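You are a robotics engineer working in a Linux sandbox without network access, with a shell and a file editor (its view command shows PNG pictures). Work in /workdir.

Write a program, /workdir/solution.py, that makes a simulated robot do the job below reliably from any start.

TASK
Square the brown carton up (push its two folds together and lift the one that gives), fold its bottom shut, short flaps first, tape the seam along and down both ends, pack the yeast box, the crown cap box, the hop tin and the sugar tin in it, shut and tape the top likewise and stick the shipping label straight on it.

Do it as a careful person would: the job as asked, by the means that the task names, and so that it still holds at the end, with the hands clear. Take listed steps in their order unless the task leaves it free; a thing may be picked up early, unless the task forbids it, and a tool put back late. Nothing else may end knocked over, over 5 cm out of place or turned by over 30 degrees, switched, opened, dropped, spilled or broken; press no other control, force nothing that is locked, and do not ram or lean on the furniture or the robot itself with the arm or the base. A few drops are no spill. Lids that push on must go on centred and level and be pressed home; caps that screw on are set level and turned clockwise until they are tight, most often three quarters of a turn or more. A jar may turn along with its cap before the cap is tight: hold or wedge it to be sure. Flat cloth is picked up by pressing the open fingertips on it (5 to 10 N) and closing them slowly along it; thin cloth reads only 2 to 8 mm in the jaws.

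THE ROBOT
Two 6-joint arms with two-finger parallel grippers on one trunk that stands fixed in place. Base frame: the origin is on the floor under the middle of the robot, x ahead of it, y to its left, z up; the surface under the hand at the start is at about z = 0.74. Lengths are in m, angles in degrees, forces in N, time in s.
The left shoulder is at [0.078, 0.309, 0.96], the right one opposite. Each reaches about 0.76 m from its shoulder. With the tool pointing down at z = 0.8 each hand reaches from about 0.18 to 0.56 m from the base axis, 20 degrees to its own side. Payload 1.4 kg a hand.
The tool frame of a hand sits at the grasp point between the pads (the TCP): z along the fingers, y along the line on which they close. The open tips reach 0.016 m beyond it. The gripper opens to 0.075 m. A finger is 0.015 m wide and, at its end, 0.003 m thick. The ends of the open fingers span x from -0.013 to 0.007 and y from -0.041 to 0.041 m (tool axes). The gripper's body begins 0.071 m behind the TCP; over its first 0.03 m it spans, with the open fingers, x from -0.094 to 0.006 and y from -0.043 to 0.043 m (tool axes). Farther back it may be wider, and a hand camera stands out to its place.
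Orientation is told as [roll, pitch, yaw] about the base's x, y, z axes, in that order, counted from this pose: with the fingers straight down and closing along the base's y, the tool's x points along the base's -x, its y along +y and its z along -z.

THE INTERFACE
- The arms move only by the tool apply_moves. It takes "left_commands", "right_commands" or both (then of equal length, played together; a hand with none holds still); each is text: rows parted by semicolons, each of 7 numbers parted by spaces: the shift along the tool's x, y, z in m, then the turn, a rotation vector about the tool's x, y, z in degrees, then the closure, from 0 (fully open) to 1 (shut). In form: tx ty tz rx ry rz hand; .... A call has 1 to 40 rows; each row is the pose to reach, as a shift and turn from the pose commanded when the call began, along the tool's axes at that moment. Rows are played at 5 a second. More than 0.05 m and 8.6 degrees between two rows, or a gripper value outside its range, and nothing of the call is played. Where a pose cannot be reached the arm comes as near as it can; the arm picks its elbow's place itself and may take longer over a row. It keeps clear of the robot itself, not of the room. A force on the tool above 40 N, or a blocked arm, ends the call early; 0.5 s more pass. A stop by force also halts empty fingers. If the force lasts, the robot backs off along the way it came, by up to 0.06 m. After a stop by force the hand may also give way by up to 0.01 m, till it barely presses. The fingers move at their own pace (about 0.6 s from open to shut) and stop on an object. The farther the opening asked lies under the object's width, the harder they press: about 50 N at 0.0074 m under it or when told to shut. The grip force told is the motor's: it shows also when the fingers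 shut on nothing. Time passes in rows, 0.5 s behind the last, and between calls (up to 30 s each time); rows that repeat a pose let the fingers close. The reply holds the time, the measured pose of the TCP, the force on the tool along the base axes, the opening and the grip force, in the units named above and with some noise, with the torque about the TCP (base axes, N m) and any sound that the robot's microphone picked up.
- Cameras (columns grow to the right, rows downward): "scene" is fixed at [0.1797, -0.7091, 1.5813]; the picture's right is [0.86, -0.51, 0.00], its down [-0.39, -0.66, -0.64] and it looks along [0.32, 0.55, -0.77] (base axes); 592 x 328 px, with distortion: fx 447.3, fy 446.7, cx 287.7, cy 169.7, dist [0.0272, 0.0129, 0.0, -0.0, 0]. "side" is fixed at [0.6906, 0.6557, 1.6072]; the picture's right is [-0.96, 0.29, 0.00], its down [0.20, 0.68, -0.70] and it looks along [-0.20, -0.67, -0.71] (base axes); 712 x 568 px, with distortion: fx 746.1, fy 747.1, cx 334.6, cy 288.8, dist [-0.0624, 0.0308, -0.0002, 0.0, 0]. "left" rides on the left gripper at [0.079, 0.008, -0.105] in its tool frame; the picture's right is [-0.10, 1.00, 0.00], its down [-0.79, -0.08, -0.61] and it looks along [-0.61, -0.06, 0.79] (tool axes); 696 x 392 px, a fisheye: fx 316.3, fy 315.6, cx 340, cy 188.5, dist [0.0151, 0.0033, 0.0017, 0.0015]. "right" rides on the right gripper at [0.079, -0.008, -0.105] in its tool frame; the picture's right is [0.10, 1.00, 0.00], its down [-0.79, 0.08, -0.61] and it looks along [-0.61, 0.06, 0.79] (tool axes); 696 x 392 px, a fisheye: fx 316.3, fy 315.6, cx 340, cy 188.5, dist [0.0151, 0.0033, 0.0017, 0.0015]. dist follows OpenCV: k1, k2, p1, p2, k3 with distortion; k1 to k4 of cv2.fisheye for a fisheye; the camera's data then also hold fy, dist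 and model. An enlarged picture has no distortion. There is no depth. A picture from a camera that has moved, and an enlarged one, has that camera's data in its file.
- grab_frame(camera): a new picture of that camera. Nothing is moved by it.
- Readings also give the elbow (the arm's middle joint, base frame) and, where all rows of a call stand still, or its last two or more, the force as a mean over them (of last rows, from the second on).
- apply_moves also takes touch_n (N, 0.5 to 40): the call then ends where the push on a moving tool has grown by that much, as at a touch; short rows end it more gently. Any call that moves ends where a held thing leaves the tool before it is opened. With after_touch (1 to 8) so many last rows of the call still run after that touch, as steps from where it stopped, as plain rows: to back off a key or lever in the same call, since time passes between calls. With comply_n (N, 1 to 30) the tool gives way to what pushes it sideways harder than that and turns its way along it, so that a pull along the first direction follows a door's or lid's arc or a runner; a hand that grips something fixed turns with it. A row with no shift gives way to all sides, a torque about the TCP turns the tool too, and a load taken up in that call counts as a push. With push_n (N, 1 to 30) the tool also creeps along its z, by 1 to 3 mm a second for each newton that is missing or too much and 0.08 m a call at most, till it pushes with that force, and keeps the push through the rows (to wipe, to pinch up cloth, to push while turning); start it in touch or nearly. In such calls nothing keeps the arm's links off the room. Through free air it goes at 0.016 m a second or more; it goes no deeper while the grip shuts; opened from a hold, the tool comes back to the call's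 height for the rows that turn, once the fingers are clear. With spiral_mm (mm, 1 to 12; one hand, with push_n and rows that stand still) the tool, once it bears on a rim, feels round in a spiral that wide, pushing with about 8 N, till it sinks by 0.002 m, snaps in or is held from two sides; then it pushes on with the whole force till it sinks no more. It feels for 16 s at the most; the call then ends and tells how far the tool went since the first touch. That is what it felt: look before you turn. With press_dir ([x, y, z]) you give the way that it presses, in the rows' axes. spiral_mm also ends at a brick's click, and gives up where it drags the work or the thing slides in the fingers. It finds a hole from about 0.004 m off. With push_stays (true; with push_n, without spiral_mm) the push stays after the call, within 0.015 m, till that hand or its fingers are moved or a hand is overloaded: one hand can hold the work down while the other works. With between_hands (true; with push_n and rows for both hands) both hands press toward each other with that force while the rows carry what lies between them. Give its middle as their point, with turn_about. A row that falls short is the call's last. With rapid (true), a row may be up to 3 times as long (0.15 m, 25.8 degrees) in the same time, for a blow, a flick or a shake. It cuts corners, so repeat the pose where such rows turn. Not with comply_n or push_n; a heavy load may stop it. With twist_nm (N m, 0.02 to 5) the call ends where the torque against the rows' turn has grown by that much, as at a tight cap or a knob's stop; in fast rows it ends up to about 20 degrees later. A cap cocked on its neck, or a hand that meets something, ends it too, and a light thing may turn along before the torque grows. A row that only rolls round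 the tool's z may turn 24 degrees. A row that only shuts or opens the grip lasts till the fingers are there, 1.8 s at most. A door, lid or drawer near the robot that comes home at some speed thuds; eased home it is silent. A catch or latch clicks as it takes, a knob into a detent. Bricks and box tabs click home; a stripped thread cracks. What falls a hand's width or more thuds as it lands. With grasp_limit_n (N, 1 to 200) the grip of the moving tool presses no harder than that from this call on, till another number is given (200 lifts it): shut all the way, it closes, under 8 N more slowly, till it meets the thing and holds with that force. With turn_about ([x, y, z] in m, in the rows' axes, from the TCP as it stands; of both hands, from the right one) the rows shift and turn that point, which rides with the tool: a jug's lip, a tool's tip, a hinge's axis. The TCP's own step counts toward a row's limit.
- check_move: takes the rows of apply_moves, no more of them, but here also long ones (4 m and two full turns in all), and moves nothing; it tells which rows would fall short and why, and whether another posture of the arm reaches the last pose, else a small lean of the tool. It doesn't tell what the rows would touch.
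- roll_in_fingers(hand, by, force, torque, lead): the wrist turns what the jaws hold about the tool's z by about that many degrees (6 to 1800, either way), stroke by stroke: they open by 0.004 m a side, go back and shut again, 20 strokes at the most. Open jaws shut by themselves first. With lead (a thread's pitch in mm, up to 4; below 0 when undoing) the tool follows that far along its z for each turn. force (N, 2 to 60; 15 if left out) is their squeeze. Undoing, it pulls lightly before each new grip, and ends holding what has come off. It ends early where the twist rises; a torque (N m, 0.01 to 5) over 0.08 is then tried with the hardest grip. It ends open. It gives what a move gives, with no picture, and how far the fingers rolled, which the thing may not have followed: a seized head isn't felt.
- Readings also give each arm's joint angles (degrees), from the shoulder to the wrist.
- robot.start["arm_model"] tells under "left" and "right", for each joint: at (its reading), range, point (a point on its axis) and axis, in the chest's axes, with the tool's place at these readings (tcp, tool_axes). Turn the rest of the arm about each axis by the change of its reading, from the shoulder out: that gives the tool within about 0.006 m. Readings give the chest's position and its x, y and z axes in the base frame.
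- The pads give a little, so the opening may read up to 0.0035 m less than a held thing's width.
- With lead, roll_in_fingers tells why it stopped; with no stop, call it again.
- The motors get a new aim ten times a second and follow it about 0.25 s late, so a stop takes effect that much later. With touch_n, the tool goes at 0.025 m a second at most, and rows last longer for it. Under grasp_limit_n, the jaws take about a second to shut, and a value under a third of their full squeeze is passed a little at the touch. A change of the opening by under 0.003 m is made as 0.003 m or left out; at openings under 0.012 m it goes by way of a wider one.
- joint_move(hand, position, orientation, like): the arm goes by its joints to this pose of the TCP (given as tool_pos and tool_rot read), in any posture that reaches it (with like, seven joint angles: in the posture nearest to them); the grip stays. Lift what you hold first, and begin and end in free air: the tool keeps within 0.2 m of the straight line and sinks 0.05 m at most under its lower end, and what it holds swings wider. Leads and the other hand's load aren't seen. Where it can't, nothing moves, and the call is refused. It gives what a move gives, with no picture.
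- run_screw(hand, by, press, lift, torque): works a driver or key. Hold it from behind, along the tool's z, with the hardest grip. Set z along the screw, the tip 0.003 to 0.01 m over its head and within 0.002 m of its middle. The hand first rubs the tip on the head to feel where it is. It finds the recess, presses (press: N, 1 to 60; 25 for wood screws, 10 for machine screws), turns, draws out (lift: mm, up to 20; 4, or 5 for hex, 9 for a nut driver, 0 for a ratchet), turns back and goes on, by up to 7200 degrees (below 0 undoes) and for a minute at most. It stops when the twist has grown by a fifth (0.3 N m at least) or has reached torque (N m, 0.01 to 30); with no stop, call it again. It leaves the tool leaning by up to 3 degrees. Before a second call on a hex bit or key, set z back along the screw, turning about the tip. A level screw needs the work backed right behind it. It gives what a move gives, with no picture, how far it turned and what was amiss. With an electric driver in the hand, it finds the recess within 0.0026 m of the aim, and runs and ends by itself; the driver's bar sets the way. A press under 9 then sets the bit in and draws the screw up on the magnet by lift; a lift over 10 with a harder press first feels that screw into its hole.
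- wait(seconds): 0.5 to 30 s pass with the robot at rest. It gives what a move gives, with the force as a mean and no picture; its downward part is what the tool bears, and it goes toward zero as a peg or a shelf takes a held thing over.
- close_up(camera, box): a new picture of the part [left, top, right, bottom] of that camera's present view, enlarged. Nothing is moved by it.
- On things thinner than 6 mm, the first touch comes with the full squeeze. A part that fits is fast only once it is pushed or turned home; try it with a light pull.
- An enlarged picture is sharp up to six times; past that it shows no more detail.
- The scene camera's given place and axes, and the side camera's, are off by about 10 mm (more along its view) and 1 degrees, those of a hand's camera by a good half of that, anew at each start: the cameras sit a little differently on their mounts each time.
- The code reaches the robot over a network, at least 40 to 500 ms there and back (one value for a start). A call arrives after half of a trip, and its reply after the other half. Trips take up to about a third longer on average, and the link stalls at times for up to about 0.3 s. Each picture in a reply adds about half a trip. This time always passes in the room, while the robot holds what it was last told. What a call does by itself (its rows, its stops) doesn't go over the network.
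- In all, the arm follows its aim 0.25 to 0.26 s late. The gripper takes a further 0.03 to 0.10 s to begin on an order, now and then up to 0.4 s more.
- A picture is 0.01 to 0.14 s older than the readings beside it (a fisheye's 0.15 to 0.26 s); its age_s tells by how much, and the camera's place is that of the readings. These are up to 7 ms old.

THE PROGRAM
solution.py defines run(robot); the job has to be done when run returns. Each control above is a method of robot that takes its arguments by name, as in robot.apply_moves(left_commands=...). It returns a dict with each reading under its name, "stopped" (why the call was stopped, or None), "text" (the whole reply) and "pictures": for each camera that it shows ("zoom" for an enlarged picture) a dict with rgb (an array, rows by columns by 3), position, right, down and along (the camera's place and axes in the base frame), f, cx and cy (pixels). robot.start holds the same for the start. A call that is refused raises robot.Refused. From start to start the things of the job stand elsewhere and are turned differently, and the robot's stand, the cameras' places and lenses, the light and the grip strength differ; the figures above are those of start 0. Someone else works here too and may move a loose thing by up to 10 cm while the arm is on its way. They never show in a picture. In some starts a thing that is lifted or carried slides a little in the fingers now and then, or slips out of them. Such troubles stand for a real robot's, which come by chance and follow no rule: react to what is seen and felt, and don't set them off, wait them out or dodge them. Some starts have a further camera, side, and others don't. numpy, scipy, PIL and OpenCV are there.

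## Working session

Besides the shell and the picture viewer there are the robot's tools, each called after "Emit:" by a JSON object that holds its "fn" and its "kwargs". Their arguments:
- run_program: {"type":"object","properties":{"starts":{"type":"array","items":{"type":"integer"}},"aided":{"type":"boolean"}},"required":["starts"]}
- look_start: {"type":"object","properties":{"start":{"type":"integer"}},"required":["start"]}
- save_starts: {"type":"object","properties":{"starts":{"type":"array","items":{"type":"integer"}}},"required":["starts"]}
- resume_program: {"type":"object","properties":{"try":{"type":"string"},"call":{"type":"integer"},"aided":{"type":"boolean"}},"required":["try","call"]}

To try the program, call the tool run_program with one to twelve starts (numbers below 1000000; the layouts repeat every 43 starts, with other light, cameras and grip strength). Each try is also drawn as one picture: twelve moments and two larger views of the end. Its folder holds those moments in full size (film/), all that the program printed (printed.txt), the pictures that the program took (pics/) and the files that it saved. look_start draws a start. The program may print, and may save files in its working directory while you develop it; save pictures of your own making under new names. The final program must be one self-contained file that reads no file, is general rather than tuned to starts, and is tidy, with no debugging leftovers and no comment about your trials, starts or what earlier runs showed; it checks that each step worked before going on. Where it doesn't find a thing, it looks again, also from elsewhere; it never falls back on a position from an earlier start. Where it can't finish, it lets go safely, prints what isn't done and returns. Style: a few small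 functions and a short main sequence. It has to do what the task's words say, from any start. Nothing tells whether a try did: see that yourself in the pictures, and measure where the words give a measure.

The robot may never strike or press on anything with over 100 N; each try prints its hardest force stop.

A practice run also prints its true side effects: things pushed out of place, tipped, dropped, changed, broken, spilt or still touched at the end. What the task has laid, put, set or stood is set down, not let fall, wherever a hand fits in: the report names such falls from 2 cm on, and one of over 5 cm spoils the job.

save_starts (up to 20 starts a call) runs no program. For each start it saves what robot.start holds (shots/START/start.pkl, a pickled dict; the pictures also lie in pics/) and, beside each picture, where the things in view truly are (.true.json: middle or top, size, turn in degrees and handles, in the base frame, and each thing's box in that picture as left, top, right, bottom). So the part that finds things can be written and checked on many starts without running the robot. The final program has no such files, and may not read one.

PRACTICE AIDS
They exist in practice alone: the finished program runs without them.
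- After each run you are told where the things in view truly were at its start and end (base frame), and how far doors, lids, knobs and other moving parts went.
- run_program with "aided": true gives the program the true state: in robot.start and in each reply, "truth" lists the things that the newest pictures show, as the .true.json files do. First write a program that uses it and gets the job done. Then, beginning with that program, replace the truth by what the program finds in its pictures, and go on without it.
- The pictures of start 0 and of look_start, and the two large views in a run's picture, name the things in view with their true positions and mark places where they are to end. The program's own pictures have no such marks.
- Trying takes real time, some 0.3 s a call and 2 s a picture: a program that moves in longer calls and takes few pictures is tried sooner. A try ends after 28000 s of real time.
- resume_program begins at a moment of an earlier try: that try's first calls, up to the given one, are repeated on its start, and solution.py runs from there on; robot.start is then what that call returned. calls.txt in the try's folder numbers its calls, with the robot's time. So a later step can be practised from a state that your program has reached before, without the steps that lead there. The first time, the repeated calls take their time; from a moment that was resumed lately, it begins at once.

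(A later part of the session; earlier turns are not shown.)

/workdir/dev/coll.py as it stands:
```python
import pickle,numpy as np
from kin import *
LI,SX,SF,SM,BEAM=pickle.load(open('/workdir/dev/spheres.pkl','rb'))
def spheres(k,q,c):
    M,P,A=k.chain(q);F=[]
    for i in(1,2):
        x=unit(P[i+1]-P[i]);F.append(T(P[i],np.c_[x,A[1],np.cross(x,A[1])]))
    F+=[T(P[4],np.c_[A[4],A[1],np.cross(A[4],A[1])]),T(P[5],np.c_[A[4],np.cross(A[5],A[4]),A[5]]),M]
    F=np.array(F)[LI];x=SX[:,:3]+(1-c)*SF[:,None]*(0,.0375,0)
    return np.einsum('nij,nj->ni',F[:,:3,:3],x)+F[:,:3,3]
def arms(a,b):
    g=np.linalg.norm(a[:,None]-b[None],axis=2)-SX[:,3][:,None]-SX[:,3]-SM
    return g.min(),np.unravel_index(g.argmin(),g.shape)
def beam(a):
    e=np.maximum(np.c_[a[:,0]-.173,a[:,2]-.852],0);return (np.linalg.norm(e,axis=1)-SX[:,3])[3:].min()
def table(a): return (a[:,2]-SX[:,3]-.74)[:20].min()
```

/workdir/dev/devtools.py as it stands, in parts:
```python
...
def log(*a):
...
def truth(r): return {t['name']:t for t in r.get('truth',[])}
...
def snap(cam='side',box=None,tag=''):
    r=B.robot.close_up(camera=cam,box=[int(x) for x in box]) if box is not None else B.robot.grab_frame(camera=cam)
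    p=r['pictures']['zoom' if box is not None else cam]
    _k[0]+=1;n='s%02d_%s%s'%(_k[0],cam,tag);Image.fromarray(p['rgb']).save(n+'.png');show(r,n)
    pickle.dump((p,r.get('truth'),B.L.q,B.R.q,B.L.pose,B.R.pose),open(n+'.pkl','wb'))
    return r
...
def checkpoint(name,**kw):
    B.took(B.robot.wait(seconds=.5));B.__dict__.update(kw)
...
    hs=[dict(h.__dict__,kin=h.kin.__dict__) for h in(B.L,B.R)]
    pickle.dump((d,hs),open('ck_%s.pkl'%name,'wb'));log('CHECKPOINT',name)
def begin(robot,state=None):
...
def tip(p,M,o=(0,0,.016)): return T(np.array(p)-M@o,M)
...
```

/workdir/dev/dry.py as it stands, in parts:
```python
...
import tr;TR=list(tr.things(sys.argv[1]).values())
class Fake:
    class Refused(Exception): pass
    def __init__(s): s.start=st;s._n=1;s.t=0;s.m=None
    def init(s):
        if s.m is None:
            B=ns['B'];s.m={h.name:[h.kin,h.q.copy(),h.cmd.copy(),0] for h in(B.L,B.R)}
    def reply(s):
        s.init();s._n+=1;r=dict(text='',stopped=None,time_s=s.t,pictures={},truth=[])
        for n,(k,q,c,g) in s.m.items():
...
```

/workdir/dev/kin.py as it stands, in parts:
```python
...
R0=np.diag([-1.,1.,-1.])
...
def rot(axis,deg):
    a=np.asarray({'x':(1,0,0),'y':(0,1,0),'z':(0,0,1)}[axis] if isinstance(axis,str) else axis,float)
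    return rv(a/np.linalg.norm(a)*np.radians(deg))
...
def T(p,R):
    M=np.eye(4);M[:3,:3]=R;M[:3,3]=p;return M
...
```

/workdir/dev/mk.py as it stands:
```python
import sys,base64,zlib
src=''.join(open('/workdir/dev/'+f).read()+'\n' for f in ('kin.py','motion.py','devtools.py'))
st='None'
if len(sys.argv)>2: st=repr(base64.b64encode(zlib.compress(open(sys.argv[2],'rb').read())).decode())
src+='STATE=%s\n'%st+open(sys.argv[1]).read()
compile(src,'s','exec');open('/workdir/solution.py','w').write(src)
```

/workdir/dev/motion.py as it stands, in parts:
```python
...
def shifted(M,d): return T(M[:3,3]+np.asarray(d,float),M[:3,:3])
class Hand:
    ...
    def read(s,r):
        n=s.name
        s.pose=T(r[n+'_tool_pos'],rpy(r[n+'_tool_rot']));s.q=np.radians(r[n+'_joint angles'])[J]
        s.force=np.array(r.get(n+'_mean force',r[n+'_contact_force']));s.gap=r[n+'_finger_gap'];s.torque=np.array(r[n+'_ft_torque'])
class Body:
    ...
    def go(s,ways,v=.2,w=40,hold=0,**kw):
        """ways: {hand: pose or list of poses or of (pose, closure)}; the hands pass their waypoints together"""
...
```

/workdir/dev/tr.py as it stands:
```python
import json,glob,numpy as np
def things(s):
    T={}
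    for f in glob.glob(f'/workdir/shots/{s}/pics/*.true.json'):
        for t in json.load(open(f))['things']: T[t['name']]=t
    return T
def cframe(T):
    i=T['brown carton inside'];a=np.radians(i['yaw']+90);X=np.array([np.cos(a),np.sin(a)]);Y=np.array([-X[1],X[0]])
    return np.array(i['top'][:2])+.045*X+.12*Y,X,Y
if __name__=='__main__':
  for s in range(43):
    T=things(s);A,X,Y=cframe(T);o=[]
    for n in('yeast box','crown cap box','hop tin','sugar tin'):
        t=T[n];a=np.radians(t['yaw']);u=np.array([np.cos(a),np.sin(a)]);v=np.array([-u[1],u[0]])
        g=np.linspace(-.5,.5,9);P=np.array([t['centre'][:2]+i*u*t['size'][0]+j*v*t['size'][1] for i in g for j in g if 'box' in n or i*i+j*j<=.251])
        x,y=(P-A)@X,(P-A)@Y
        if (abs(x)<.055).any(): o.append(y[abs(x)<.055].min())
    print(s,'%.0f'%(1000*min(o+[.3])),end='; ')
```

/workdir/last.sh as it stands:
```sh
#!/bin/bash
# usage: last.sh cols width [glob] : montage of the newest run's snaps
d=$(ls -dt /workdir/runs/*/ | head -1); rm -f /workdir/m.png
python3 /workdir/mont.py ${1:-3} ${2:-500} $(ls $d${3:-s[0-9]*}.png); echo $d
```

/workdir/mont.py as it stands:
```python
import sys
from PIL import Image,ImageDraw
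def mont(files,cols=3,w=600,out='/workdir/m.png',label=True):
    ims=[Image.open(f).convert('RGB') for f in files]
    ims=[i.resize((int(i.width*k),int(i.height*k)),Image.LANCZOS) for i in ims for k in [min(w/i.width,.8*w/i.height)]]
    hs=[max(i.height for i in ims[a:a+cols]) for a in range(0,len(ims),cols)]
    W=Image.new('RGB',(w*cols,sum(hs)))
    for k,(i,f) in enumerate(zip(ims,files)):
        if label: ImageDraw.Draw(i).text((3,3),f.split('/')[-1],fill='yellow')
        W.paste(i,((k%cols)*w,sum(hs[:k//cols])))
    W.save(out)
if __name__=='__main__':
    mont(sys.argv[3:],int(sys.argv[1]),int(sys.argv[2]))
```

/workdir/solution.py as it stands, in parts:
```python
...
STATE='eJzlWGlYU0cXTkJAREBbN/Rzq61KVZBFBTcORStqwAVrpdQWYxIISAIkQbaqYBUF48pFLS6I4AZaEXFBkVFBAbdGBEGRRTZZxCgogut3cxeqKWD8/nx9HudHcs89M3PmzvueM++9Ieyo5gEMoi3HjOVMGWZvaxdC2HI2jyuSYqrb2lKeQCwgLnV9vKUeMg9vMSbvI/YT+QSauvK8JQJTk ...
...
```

View /workdir/m.png

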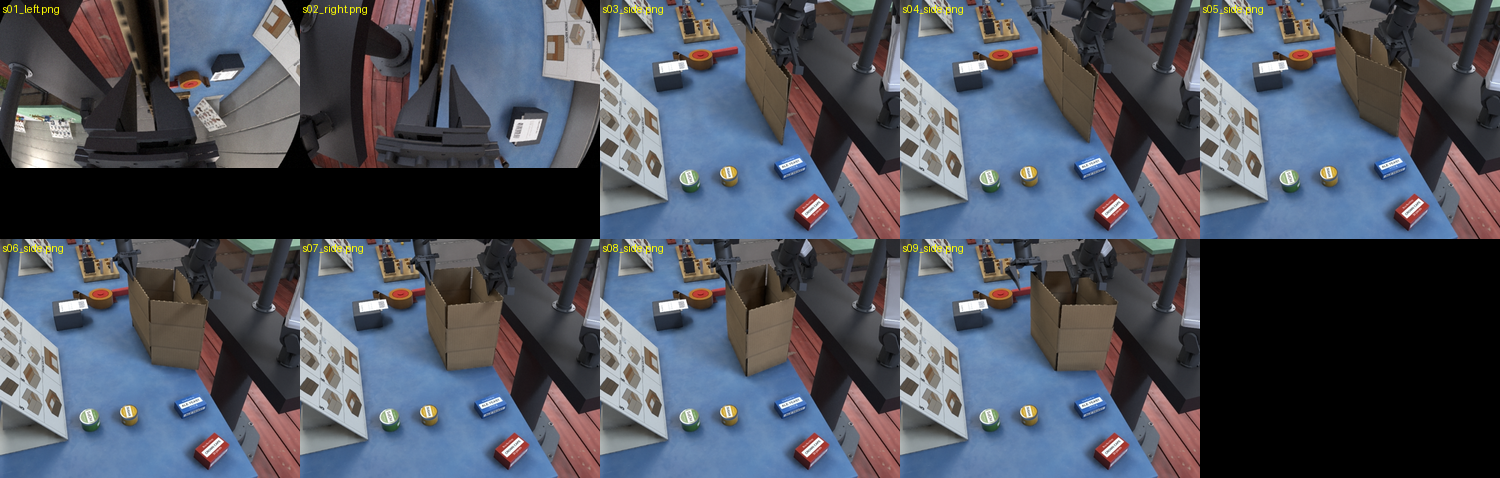

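```bash
cd /workdir/dev
cat >> devtools.py <<'E'
def boxframe(cam='side'):
    """true frame of the upright box: origin on the table under its middle, y along the long walls"""
    t=truth(snap(cam));a,b=(np.array(t[n]['centre']) for n in('brown carton','brown carton back wall'))
    F=T((*(a+b)[:2]/2,.74),rot('z',t['brown carton']['yaw']+90));log('box',F[:3,3]);return F
E
cat > e10.py <<'E'
def run(robot):
    B=begin(robot,STATE);L,R=B.L,B.R
    L0,R0_=L.cmd.copy(),shifted(R.pose,(0,-.003,-.003))
    def d(a): return .085*np.array((np.sin(np.radians(a)),1-np.cos(np.radians(a)),0))
    def to(A,hold=1): B.go({L:[shifted(L0,-d(a)+(.01,0,0)) for a in A],R:[shifted(R0_,d(a)+(.01,0,0)) for a in A]},v=.12,hold=hold)
    to(np.arange(10,131,10));snap('side');to((120,110,100,90));snap('side')
    B.go({h:[(None,.6),(None,.6),shifted(h.cmd,(0,0,.03))@T((0,0,-.02),np.eye(3))] for h in(L,R)})
    F=boxframe()
    checkpoint('a')
    def short(sg,a,r=.062):
        c,s=np.cos(np.radians(a)),np.sin(np.radians(a))
        return F@tip((0,sg*(.118-r*s+.012*c),.181+r*c+.008*s),rot('x',-30*sg)@rot('z',-90)@R0)
    B.go({L:[(short(1,-25,.115),1),short(1,-12)],R:[(short(-1,-25,.115),1),short(-1,-12)]})
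    for A in((0,15,30,45),(60,75,90),(105,120,135)):
        B.go({L:[short(1,a) for a in A],R:[short(-1,a) for a in A]},v=.08,hold=1);snap('side')
    B.go({L:[short(1,90),short(1,45,.13)],R:[short(-1,90),short(-1,45,.13)]});F=boxframe()
    checkpoint('b')
E
python3 mk.py e10.py ../runs/031_start12/ck_a.pkl; python3 - <<'E'
s=open('dry.py').read()
s=s.replace("class Fake:","""if len(sys.argv)>2:
    x,y,a=map(float,sys.argv[2:5]);u=np.array((np.cos(np.radians(a)),np.sin(np.radians(a)),0))
    TR+=[dict(name='brown carton',centre=(x,y,.87)-.085*u,yaw=a-90,tilt=90),dict(name='brown carton back wall',centre=(x,y,.87)+.085*u)]
class Fake:""")
open('dry.py','w').write(s)
E
python3 dry.py 12 .375 -.01 0
```

```text
call 2 right SHORT 0.005547171397831293 15 15 [ 24.  30.  73.  60.  60. 118.] [0.45  0.004 1.009]
dry ok: 18 calls, 18 s
```

```bash
cd /workdir/dev; python3 - <<'E'
s=open('e10.py').read()
s=s.replace("    def to(A,hold=1): B.go({L:[shifted(L0,-d(a)+(.01,0,0)) for a in A],R:[shifted(R0_,d(a)+(.01,0,0)) for a in A]},v=.12,hold=hold)",
"""    c=(L0[:3,3]+R0_[:3,3])/2
    def W(a): return T(c+(a*.0001,0,0),rot('z',max(0,a-90)*.2))@T(-c,np.eye(3))
    def to(A,hold=1): B.go({L:[W(a)@shifted(L0,-d(a)) for a in A],R:[W(a)@shifted(R0_,d(a)) for a in A]},v=.12,hold=hold)""")
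open('e10.py','w').write(s)
E
python3 mk.py e10.py ../runs/031_start12/ck_a.pkl;python3 dry.py 12 .375 -.01 0
```

```text
dry ok: 18 calls, 18 s
```

Emit:
{"fn": "resume_program", "kwargs": {"try": "031_start12", "call": 46, "aided": true}}

```text
start 12: the program ran to its end; ended at 110 s after 17 calls; force stops 0; side effects: kit carton left bottom is still touched; kit carton back bottom is still touched; kit carton right bottom is still touched; kit carton front bottom is still touched; picture: runs/032_start12/film.png
truly, at the start (base frame, m): brown carton middle [0.48, 0.075, 0.742], turned -90.0 degrees; yeast box middle [0.378, 0.305, 0.755], turned -171.0 degrees; brown carton inside top [0.435, 0.075, 0.828], turned -90.0 degrees; crown cap box middle [0.385, 0.469, 0.76], turned -155.0 degrees; hop tin middle [0.682, 0.282, 0.76], turned -85.0 degrees; sugar tin middle [0.568, 0.294, 0.759], turned 86.0 degrees; shipping label middle [0.665, -0.28, 0.815], turned -90.0 degrees; brown carton back bottom flap middle [0.386, -0.095, 0.752], turned to 0.0 degrees (shut 90.0, open 0.0); brown carton right bottom flap middle [0.39, -0.13, 0.745], turned to -0.0 degrees (shut 90.0, open 0.0); brown carton front bottom flap middle [0.386, 0.075, 0.742], turned to 0.0 degrees (shut 90.0, open 0.0); brown carton left bottom flap middle [0.39, 0.11, 0.749], turned to 0.0 degrees (shut 90.0, open 0.0); brown carton back wall middle [0.48, -0.095, 0.752], turned to 178.0 degrees (shut 90.0, open 0.0); brown carton left wall middle [0.48, 0.11, 0.749], turned to 2.0 degrees (shut 90.0, open 0.0); brown carton right wall middle [0.48, -0.13, 0.745], turned to 2.0 degrees (shut 90.0, open 0.0); brown carton back top flap middle [0.574, -0.095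, 0.752], turned to 0.0 degrees (shut 90.0, open 0.0); brown carton left top flap middle [0.57, 0.11, 0.749], turned to 0.0 degrees (shut 90.0, open 0.0)
truly, at the end (base frame, m): brown carton middle [0.319, 0.05, 0.923], turned -57.0 degrees; yeast box middle [0.378, 0.305, 0.755], turned -171.0 degrees; brown carton inside top [0.392, 0.097, 0.968], turned -57.0 degrees; crown cap box middle [0.385, 0.469, 0.76], turned -155.0 degrees; hop tin middle [0.682, 0.282, 0.76], turned -85.0 degrees; sugar tin middle [0.568, 0.294, 0.759], turned 86.0 degrees; shipping label middle [0.665, -0.28, 0.815], turned -90.0 degrees; brown carton back bottom flap middle [0.438, -0.072, 1.018], turned to -4.7 degrees (shut 90.0, open 0.0); brown carton front bottom flap middle [0.313, 0.047, 1.016], turned to -8.1 degrees (shut 90.0, open 0.0); brown carton left bottom flap middle [0.312, 0.09, 1.012], turned to 1.5 degrees (shut 90.0, open 0.0); brown carton right bottom flap middle [0.443, -0.111, 1.014], turned to 5.2 degrees (shut 90.0, open 0.0); brown carton back wall middle [0.436, -0.074, 0.924], turned to 170.8 degrees (shut 90.0, open 0.0); brown carton right wall middle [0.441, -0.115, 0.924], turned to 9.2 degrees (shut 90.0, open 0.0); brown carton left wall middle [0.314, 0.09, 0.922], turned to 9.2 degrees (shut 90.0, open 0.0); brown carton back top flap middle [0.437, -0.075, 0.83], turned to -0.1 degrees (shut 90.0, open 0.0); brown carton right top flap middle [0.441, -0.115, 0.835], turned to -1.3 degrees (shut 90.0, open 0.0)
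truly, parts that move: brown carton back bottom flap turns from 90 (shut) to 0 (open) degrees: 0 at the start, -4.7 to 1.1 on the way, -4.7 at the end; brown carton right bottom flap turns from 90 (shut) to 0 (open) degrees: -0 at the start, -7.9 to 6.2 on the way, 5.2 at the end; brown carton front bottom flap turns from 90 (shut) to 0 (open) degrees: 0 at the start, -10.7 to 2 on the way, -8.1 at the end; brown carton left bottom flap turns from 90 (shut) to 0 (open) degrees: 0 at the start, -5.4 to 8.9 on the way, 1.5 at the end; brown carton back wall turns from 90 (shut) to 0 (open) degrees: 178 at the start, 58.3 to 178 on the way, 170.8 at the end; brown carton left wall turns from 90 (shut) to 0 (open) degrees: 2 at the start, 1.9 to 121.7 on the way, 9.2 at the end; brown carton right wall turns from 90 (shut) to 0 (open) degrees: 2 at the start, 2 to 121.7 on the way, 9.2 at the end; brown carton back top flap turns from 90 (shut) to 0 (open) degrees: 0 at the start, -0.1 to 1 on the way, -0.1 at the end
```

```bash
cd /workdir; d=$(./last.sh 4 330); cut -c1-250 $d/log.txt
```

```text
[46 86s] RESUMED [0.  0.1 0. ] 0.0027 [-0.3 -0.2  0. ] 0.0027
[47 90s] play 15  l [ 0.311 -0.027  0.991] err [-1.  0.  3.] 0.7deg F [-2.2  3.  -1.4] gap 0.0027 q [ 50  19  80  59  76 -30] r [0.454 0.007 1.017] err [ 3. -7.  7.] 1.2deg F [-1.  -3.2  0.3] gap 0.0027 q [ 23  36  61  70  57 110]
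[48 90s]    s01_side brown carton [0.315, -0.06, 0.877] y-82.0 t90; bw 58.3; fbf -1.5; lbf -1.4; lw 121.7; rbf 6.2; rw 121.7
[49 92s] play 5  l [0.292 0.033 0.99 ] err [ 6. -4.  2.] 1.7deg F [ 1.2 -1.4  2.6] gap 0.0027 q [ 46   6  96  58  73 -41] r [ 0.467 -0.048  1.016] err [-2.  2.  6.] 0.7deg F [7.1 2.  3.8] gap 0.0027 q [ 17  30  71  66  57 111]
[50 92s]    s02_side brown carton [0.293, -0.001, 0.877] y-89.0 t90; bw 91.4; fbf -2.4; lbf -1.4; lw 88.6; rbf 1.4; rw 88.6
[51 95s] play 4  l [0.287 0.045 1.033] err [ 0. -1. -3.] 0.4deg F [-0.4 -0.7 -2. ] gap 0.0297 q [ 45   6  86  70  73 -42] r [ 0.466 -0.06   1.059] err [-3.  1.  2.] 0.5deg F [-5.3  0.1 -2.7] gap 0.0297 q [ 15  31  60  77  57 110]
[52 95s]    s03_side brown carton [0.292, 0.011, 0.876] y-88.0 t90; bw 99.8; fbf -1.3; lbf -1.4; lw 80.2; rbf 1.5; rw 80.2
[52 95s] box [0.379 0.    0.74 ]
[53 97s] CHECKPOINT a
[54 99s] play 7  l [0.374 0.152 0.998] err [0. 1. 3.] 0.6deg F [1.2 1.7 3. ] gap 0.0 q [ 18   9  91  68  62 -67] r [ 0.384 -0.15   0.995] err [0. 0. 1.] 0.4deg F [ 2.5 -1.   3.3] gap 0.0 q [ 5 12 98 68 60 94]
[55 101s] play 8  l [0.372 0.099 0.99 ] err [-4.  8.  5.] 0.9deg F [-1.9  3.9  2. ] gap 0.0 q [ 27  12  89  63  64 -57] r [ 0.39  -0.098  0.991] err [ 8. -7.  6.] 2.2deg F [ 3.2 -4.2  4.2] gap 0.0 q [ 14  12  99  60  62 105]
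[56 101s]    s04_side brown carton [0.342, 0.014, 0.876] y-66.0 t90; bw 139.2; fbf -5.4; lbf 8.9; lw 40.8; rbf 2.9; rtf -1.4; rw 40.8
[57 104s] play 7  l [0.384 0.068 0.953] err [7. 3. 9.] 2.1deg F [-0.6  2.2  2.4] gap 0.0 q [ 30  16  94  51  66 -53] r [ 0.402 -0.062  0.984] err [20.  2. 41.] 8.2deg F [ 1.7 -5.6 12. ] gap 0.0 q [ 18  12 103  46  59 111]
[58 104s]    s05_side bbf -3.7; brown carton [0.342, 0.039, 0.876] y-59.0 t90; bw 167.6; fbf -8.4; ftf -4.2; lbf 8.9; lw 12.4; rbf 4.4; rw 12.4
[59 106s] play 6  l [0.39  0.064 0.916] err [ 14. -11.  19.] 4.7deg F [1.  0.8 5.7] gap 0.0 q [ 30  17 102  40  64 -54] r [ 0.409 -0.051  0.975] err [27. 22. 78.] 16.4deg F [-0.5 -3.9 17.5] gap 0.0 q [ 17  14 109  34  51 110]
[60 106s]    s06_side bbf -4.6; brown carton [0.345, 0.05, 0.876] y-54.0 t88; bw 178.0; fbf -10.7; ftf -7.4; lbf 8.9; lw 2.0; rbf 4.7; rw 2.0
[61 108s] play 5  l [0.373 0.052 1.03 ] err [-4.  9. -3.] 1.5deg F [-6.5  5.3 -5.7] gap 0.0 q [ 33  20  71  72  67 -50] r [ 0.382 -0.05   1.026] err [ 1. -8. -7.] 2.1deg F [-5.9 -4.  -4.8] gap 0.0 q [ 22  14  88  68  64 114]
[62 108s]    s07_side bbf -4.7; brown carton [0.319, 0.05, 0.923] y-57.0 t90; bw 170.8; fbf -8.1; lbf 1.5; lw 9.2; rbf 5.2; rtf -1.3; rw 9.2
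[62 108s] box [ 0.378 -0.012  0.74 ]
[63 110s] CHECKPOINT b
```

View /workdir/m.png

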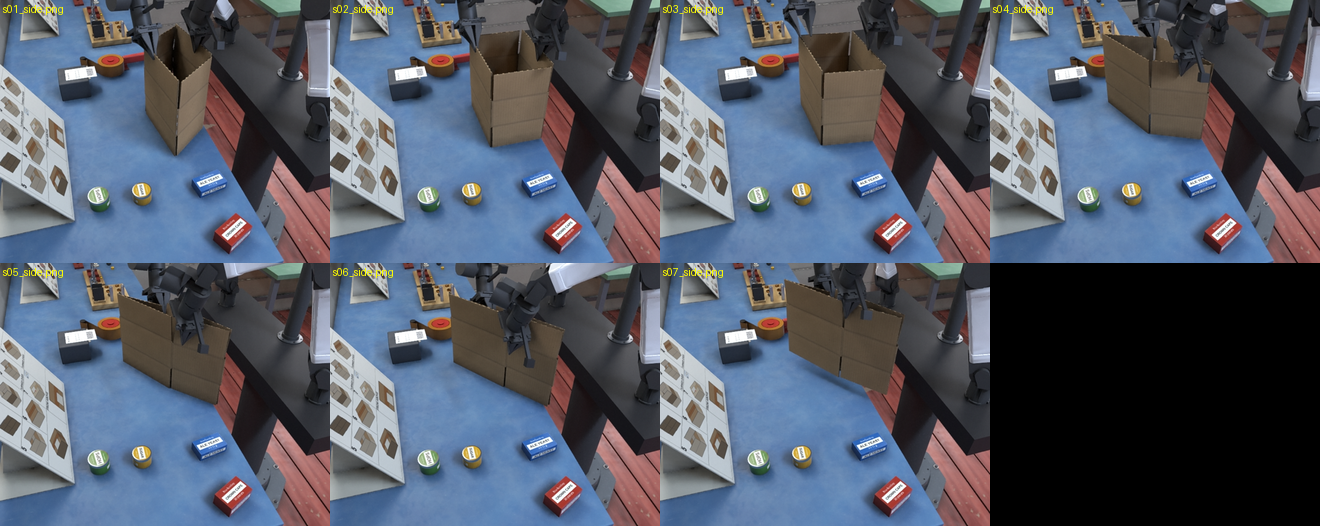

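```bash
cd /workdir; ls dev; wc -l dev/*.py; cat dev/motion.py
```

```text
aik.py
coll.py
devtools.py
dry.py
e1.py
e10.py
e2.py
e3.py
e4.py
e5.py
e6.py
e7.py
e8.py
e9.py
fit2.py
fitcoll.py
kin.py
lay.py
lay2.py
mk.py
motion.py
rect.py
spheres.pkl
t0.py
tr.py
w2.py
w3.py
w4.py
ws.py
   23 dev/aik.py
   16 dev/coll.py
   68 dev/devtools.py
   52 dev/dry.py
   21 dev/e1.py
   19 dev/e10.py
   11 dev/e2.py
   22 dev/e3.py
   34 dev/e4.py
   14 dev/e5.py
   21 dev/e6.py
   19 dev/e7.py
   24 dev/e8.py
   29 dev/e9.py
   32 dev/fit2.py
   30 dev/fitcoll.py
   48 dev/kin.py
   22 dev/lay.py
   12 dev/lay2.py
    6 dev/mk.py
   66 dev/motion.py
   17 dev/rect.py
   11 dev/t0.py
   18 dev/tr.py
   16 dev/w2.py
   13 dev/w3.py
   24 dev/w4.py
   24 dev/ws.py
  712 total
import re
def between(A,B,t):
    return T(A[:3,3]+t*(B[:3,3]-A[:3,3]),A[:3,:3]@rv(t*logr(A[:3,:3].T@B[:3,:3])))
def apart(A,B):
    return np.linalg.norm(A[:3,3]-B[:3,3]),np.degrees(np.linalg.norm(logr(A[:3,:3].T@B[:3,:3])))
def shifted(M,d): return T(M[:3,3]+np.asarray(d,float),M[:3,:3])
class Hand:
    def __init__(s,start,name):
        s.name=name;s.kin=Kin(start,name);s.read(start);s.cmd=s.pose.copy();s.shut=0.
    def read(s,r):
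        n=s.name
        s.pose=T(r[n+'_tool_pos'],rpy(r[n+'_tool_rot']));s.q=np.radians(r[n+'_joint angles'])[J]
        s.force=np.array(r.get(n+'_mean force',r[n+'_contact_force']));s.gap=r[n+'_finger_gap'];s.torque=np.array(r[n+'_ft_torque'])
class Body:
    def __init__(s,robot):
        s.robot=robot;s.L=Hand(robot.start,'left');s.R=Hand(robot.start,'right');s.t=0
    def took(s,r):
        s.L.read(r);s.R.read(r);s.t=r['time_s'];s.last=r;return r
    def play(s,tracks,**kw):
        """tracks: {hand: [(pose, closure), ...]} one entry a row"""
        n=max(len(t) for t in tracks.values())
        tracks={h:t+[t[-1]]*(n-len(t)) for h,t in tracks.items()}
        for a in range(0,n,40):
            args={}
            for h,t in tracks.items():
                inv=np.linalg.inv(h.cmd);rows=[]
                for M,c in t[a:a+40]:
                    D=inv@M;rows.append(' '.join('%.5f'%v for v in (*D[:3,3],*np.degrees(logr(D[:3,:3])),c)))
                args[h.name+'_commands']=';'.join(rows)
            r=s.took(s.robot.apply_moves(**args,**kw))
            m=re.search(r'stopped in row (\d+)',r['text'])
            for h,t in tracks.items():
                part=t[a:a+40]
                if 'is now the measured one' in r['text'] or h.name+' hand out of reach' in r['text']: h.cmd=h.pose.copy();h.shut=part[int(m.group(1))-1 if m else -1][1]
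                elif r['stopped'] and m:
                    line=[h.cmd]+[M for M,_ in part[:int(m.group(1))]]
                    c=[between(A,B,u) for A,B in list(zip(line,line[1:]))[-4:] for u in np.linspace(0,1,11)]
                    h.cmd=min(c,key=lambda M:np.dot(apart(M,h.pose),(1,.003)));h.shut=part[int(m.group(1))-1][1]
                else: h.cmd,h.shut=part[-1]
            for h in (s.L,s.R):
                if r['stopped'] and h not in tracks and 'stopped in row' in r['text']: h.cmd=h.pose.copy()
            log('play',n,kw or '',*[x for h in tracks for x in (h.name[0],h.pose[:3,3],'err',(h.pose[:3,3]-h.cmd[:3,3])*1000//1,'%.1fdeg'%apart(h.pose,h.cmd)[1],'F',h.force.round(1),'gap',h.gap,'q',np.degrees(h.q).round().astype(int))],*extra(r))
            if r['stopped']: return r['stopped']
    def go(s,ways,v=.2,w=40,hold=0,**kw):
        """ways: {hand: pose or list of poses or of (pose, closure)}; the hands pass their waypoints together"""
        ways={h:[p if isinstance(p,tuple) else (p,None) for p in (ps if isinstance(ps,list) else [ps])] for h,ps in ways.items()}
        n=max(len(p) for p in ways.values())
        at={h:(h.cmd,h.shut) for h in ways};tracks={h:[] for h in ways}
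        for i in range(n):
            to={}
            for h,p in ways.items():
                M,c=p[min(i,len(p)-1)];to[h]=(at[h][0] if M is None else M,at[h][1] if c is None else c)
            k=max(1,*[int(np.ceil(max(np.divide(apart(at[h][0],to[h][0]),(min(v,.24)/5,min(w,42)/5)))-1e-6)) for h in ways])
            for h in ways: tracks[h]+=[(between(at[h][0],to[h][0],(j+1)/k),to[h][1]) for j in range(k)]
            at=to
        for h in ways: tracks[h]+=[at[h]]*hold
        return s.play(tracks,**kw)
    def jump(s,h,M,like=None):
        kw={} if like is None else {'like':[float(x) for x in np.insert(np.degrees(like),2,0)]}
        s.took(s.robot.joint_move(hand=h.name,position=[float(x) for x in M[:3,3]],orientation=[float(x) for x in to_rpy(M[:3,:3])],**kw));h.cmd=M.copy()
        log('jump',h.name,h.pose[:3,3],np.degrees(h.q).round())
KP=np.array([80,80,80,12,12,12.])
def loaded(h,G,F,at=(0,0,.012)):
    """the pose to command so that the hand stands at G while it pushes with F at the tool point `at`"""
    q,_=h.kin.ik(G,h.q);M,P,A=h.kin.chain(q)
    return h.kin.fk(q+np.cross(A,M[:3,3]+M[:3,:3]@at-P)@np.asarray(F,float)/KP)
```

```bash
cd /workdir/dev; cat kin.py aik.py devtools.py mk.py; cat ../last.sh
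```

```text
import numpy as np
from scipy.spatial.transform import Rotation as Rot
R0=np.diag([-1.,1.,-1.])
def rv(v): return Rot.from_rotvec(np.asarray(v,float)).as_matrix()
def rot(axis,deg):
    a=np.asarray({'x':(1,0,0),'y':(0,1,0),'z':(0,0,1)}[axis] if isinstance(axis,str) else axis,float)
    return rv(a/np.linalg.norm(a)*np.radians(deg))
def logr(R): return Rot.from_matrix(R).as_rotvec()
def rpy(r): return Rot.from_euler('xyz',r,degrees=True).as_matrix()@R0
def to_rpy(R):
    import warnings
    with warnings.catch_warnings():
        warnings.simplefilter('ignore')
        return Rot.from_matrix(R@R0).as_euler('xyz',degrees=True)
def T(p,R):
    M=np.eye(4);M[:3,:3]=R;M[:3,3]=p;return M
def unit(v):
    v=np.asarray(v,float);return v/np.linalg.norm(v)
def frame(z,y):
    z=unit(z);y=np.asarray(y,float);y=unit(y-z*(y@z));return np.c_[np.cross(y,z),y,z]
J=[0,1,3,4,5,6]
def skew(a): return np.array([[0,-a[2],a[1]],[a[2],0,-a[0]],[-a[1],a[0],0]])
class Kin:
    def __init__(s,start,hand):
        m=start['arm_model'][hand];c=np.array(start['chest position'])
        s.q0=np.radians(m['at'])[J];s.lim=np.radians(m['range'])[J]
        s.pt=np.array(m['point'])[J]+c;s.ax=np.array([unit(m['axis'][j]) for j in J])
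        u,_,v=np.linalg.svd(np.array(m['tool_axes']).T)
        s.T0=T(np.array(m['tcp'])+c,u@v)
        s.K=[skew(a) for a in s.ax];s.K2=[k@k for k in s.K]
    def chain(s,q):
        R=np.eye(3);t=np.zeros(3);P=[];A=[]
        for i in range(6):
            P.append(R@s.pt[i]+t);A.append(R@s.ax[i])
            d=q[i]-s.q0[i];Ri=np.eye(3)+np.sin(d)*s.K[i]+(1-np.cos(d))*s.K2[i]
            t=t+R@(s.pt[i]-Ri@s.pt[i]);R=R@Ri
        return T(R@s.T0[:3,3]+t,R@s.T0[:3,:3]),np.array(P),np.array(A)
    def fk(s,q): return s.chain(q)[0]
    def ik(s,M,q=None,it=40):
        q=s.q0.copy() if q is None else np.array(q,float)
        for _ in range(it):
            F,P,A=s.chain(q)
            e=np.r_[M[:3,3]-F[:3,3],.2*logr(M[:3,:3]@F[:3,:3].T)]
            if e@e<1e-9:break
            Jm=np.r_[np.cross(A,F[:3,3]-P).T,.2*A.T]
            d=Jm.T@np.linalg.solve(Jm@Jm.T+1e-4*np.eye(6),e)
            q=np.clip(q+d*min(1,.5/np.abs(d).max()),s.lim[:,0],s.lim[:,1])
        return q,np.linalg.norm(e)
import numpy as np,math
from kin import *
LIM=np.array([[-148,173],[-88,118],[2,175],[-88,88],[2,178],[-118,118.]])
def ik(side,M):
    """side +1 left, -1 right -> joint angles in degrees (None if too far)"""
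    x,z=M[:3,0],M[:3,2];W=M[:3,3]-.1664*z-.044*x-(.06,.3*side,.96)
    a=math.atan2(W[1],W[0]);c,s=math.cos(a),math.sin(a)
    zr,zn=z[0]*c+z[1]*s,-z[0]*s+z[1]*c;p=math.atan2(-z[2],zr)
    r,h=math.hypot(W[0],W[1])-.02-.074*math.cos(p),W[2]+.074*math.sin(p)
    k=(r*r+h*h-.264**2-.25224**2)/(2*.264*.25224)
    if abs(k)>1: return None
    e=math.acos(k);q2=math.atan2(r,h)-math.atan2(.25224*math.sin(e),.264+.25224*k);q3=e+.24017
    x0=np.array((-math.sin(p)*c,-math.sin(p)*s,-math.cos(p)))
    q=np.degrees((-side*a,q2,q3,p-q2-q3+math.pi/2,math.acos(max(-1,min(1,-side*zn))),side*math.atan2(x0@M[:3,1],x0@x)))
    q[3]=(q[3]+180)%360-180;return q
def margin(q):
    return -99 if q is None else min((q-LIM[:,0])[[1,2,3,5]].min(),(LIM[:,1]-q)[[1,2,3,5]].min(),q[2]-25,q[4]-12,168-q[4])
if __name__=='__main__':
    from ws import K
    rng=np.random.default_rng(0)
    for h,sd in(('left',1),('right',-1)):
        for _ in range(3):
            q=rng.uniform((-40,0,40,-80,20,-110),(60,60,140,80,160,110));print(np.round(ik(sd,K[h].fk(np.radians(q)))-q,2))
import pickle,base64,zlib,time
from PIL import Image
np.set_printoptions(precision=3,suppress=True,linewidth=200)
_log=open('log.txt','a');B=None;_t0=time.time()
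def log(*a):
    _log.write(('[%d %.0fs] '%(B.robot._n-1+getattr(B,'base',0) if B else 0,B.t if B else 0))+' '.join(str(x) for x in a)+'\n');_log.flush()
def extra(r):
    return [l for l in r['text'].split('\n') if not re.match(r'(time_s|stops so far|left_|right_|chest|(left|right) joints allow|truth)',l)]
def truth(r): return {t['name']:t for t in r.get('truth',[])}
def show(r,tag=''):
    o=[]
    for n,t in truth(r).items():
        if 'now' in t and (abs(t['now'])>1 or 'wall' in n): o.append('%s %.1f'%(''.join(w[0] for w in n.split()[2:])+('' if 'wall' in n else ''),t['now']))
        elif n in SHOW: o.append('%s %s y%s t%s'%(n,t['centre'],t['yaw'],t['tilt']))
    log('  ',tag,'; '.join(sorted(o)))
_k=[0];SHOW=["brown carton"]
def snap(cam='side',box=None,tag=''):
    r=B.robot.close_up(camera=cam,box=[int(x) for x in box]) if box is not None else B.robot.grab_frame(camera=cam)
    p=r['pictures']['zoom' if box is not None else cam]
    _k[0]+=1;n='s%02d_%s%s'%(_k[0],cam,tag);Image.fromarray(p['rgb']).save(n+'.png');show(r,n)
    pickle.dump((p,r.get('truth'),B.L.q,B.R.q,B.L.pose,B.R.pose),open(n+'.pkl','wb'))
    return r
def zoom(cam,c,rad,tag=''):
    p=B.cams[cam];d=np.asarray(c)-p['position'];z=d@p['along']
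    u=p['cx']+p['f']*(d@p['right'])/z;v=p['cy']+p['f']*(d@p['down'])/z;k=p['f']*rad/z
    H,W=p['shape'][:2]
    return snap(cam,[max(0,u-k),max(0,v-k*H/W),min(W,u+k),min(H,v+k*H/W)],tag)
def checkpoint(name,**kw):
    B.took(B.robot.wait(seconds=.5));B.__dict__.update(kw)
    d={k:v for k,v in B.__dict__.items() if k not in('robot','last','L','R')};d.update(kw);d['base']=B.robot._n-1+getattr(B,'base',0)
    hs=[dict(h.__dict__,kin=h.kin.__dict__) for h in(B.L,B.R)]
    pickle.dump((d,hs),open('ck_%s.pkl'%name,'wb'));log('CHECKPOINT',name)
def begin(robot,state=None):
    global B
    if state is None:
        B=Body(robot);B.cams={k:dict({a:b for a,b in p.items() if a!='rgb'},shape=p['rgb'].shape) for k,p in robot.start['pictures'].items()}
    else:
        d,hs=pickle.loads(zlib.decompress(base64.b64decode(state)))
        B=Body.__new__(Body);B.__dict__.update(d);B.robot=robot
        for n,x in zip('LR',hs):
            h=Hand.__new__(Hand);h.__dict__.update(x);h.kin=Kin.__new__(Kin);h.kin.__dict__.update(x['kin']);setattr(B,n,h)
        old=[h.pose[:3,3] for h in(B.L,B.R)];B.took(robot.start if 'left_tool_pos' in robot.start and robot.start['time_s'] else robot.wait(seconds=.5));log('RESUMED',*[x for h,o in zip((B.L,B.R),old) for x in((h.pose[:3,3]-o)*1000,h.gap)])
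    return B
CAM={'left':(np.array([.079,.008,-.105]),np.array([[-.10,1,0],[-.79,-.08,-.61],[-.61,-.06,.79]]).T),'right':(np.array([.079,-.008,-.105]),np.array([[.10,1,0],[-.79,.08,-.61],[-.61,.06,.79]]).T)}
def proj(p,X):
    d=np.atleast_2d(X)-p['position'];x,y,z=d@p['right'],d@p['down'],d@p['along'];k=p.get('dist',[0]*5)
    if p.get('model')=='fisheye':
        r=np.hypot(x,y)+1e-12;t=np.arctan2(r,z);s=t*(1+k[0]*t**2+k[1]*t**4+k[2]*t**6+k[3]*t**8)/r
    else:
        r2=(x*x+y*y)/z**2;s=(1+k[0]*r2+k[1]*r2**2)/z
    return np.c_[p['cx']+p['f']*s*x,p['cy']+p.get('fy',p['f'])*s*y]
def hzoom(h,c,rad,tag=''):
    p=snap(h.name)['pictures'][h.name];u,v=proj(p,c)[0];k=p['f']*rad/np.linalg.norm(np.array(c)-p['position']);H,W=p['rgb'].shape[:2]
    return snap(h.name,[max(0,u-k),max(0,v-k*H/W),min(W,u+k),min(H,v+k*H/W)],'z'+tag)
def tip(p,M,o=(0,0,.016)): return T(np.array(p)-M@o,M)
def where(h,o=(0,0,.016)): return h.pose[:3,3]+h.pose[:3,:3]@o
def carton(cam='scene'):
    """true frame of the flat carton: origin under the middle of the front wall, x to the top flaps, y to fold A"""
    t=truth(snap(cam))['brown carton'];return T((*t['centre'][:2],.74),rot('z',t['yaw']+90))
def at(F,p): return F[:3,:3]@np.asarray(p,float)+F[:3,3]
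def clear(Ms,grip,pts,gap):
    """raise each pose till the held thing's points are gap above the table"""
    return [shifted(M,(0,0,max(0,.74+gap-min(at(M@np.linalg.inv(grip),p)[2] for p in pts)))) for M in Ms]
FLAT=[(x,y,0) for x in(-.1355,.1355) for y in(.12,-.29)]
def boxframe(cam='side'):
    """true frame of the upright box: origin on the table under its middle, y along the long walls"""
    t=truth(snap(cam));a,b=(np.array(t[n]['centre']) for n in('brown carton','brown carton back wall'))
    F=T((*(a+b)[:2]/2,.74),rot('z',t['brown carton']['yaw']+90));log('box',F[:3,3]);return F
import sys,base64,zlib
src=''.join(open('/workdir/dev/'+f).read()+'\n' for f in ('kin.py','motion.py','devtools.py'))
st='None'
if len(sys.argv)>2: st=repr(base64.b64encode(zlib.compress(open(sys.argv[2],'rb').read())).decode())
src+='STATE=%s\n'%st+open(sys.argv[1]).read()
compile(src,'s','exec');open('/workdir/solution.py','w').write(src)
#!/bin/bash
# usage: last.sh cols width [glob] : montage of the newest run's snaps
d=$(ls -dt /workdir/runs/*/ | head -1); rm -f /workdir/m.png
python3 /workdir/mont.py ${1:-3} ${2:-500} $(ls $d${3:-s[0-9]*}.png); echo $d
```

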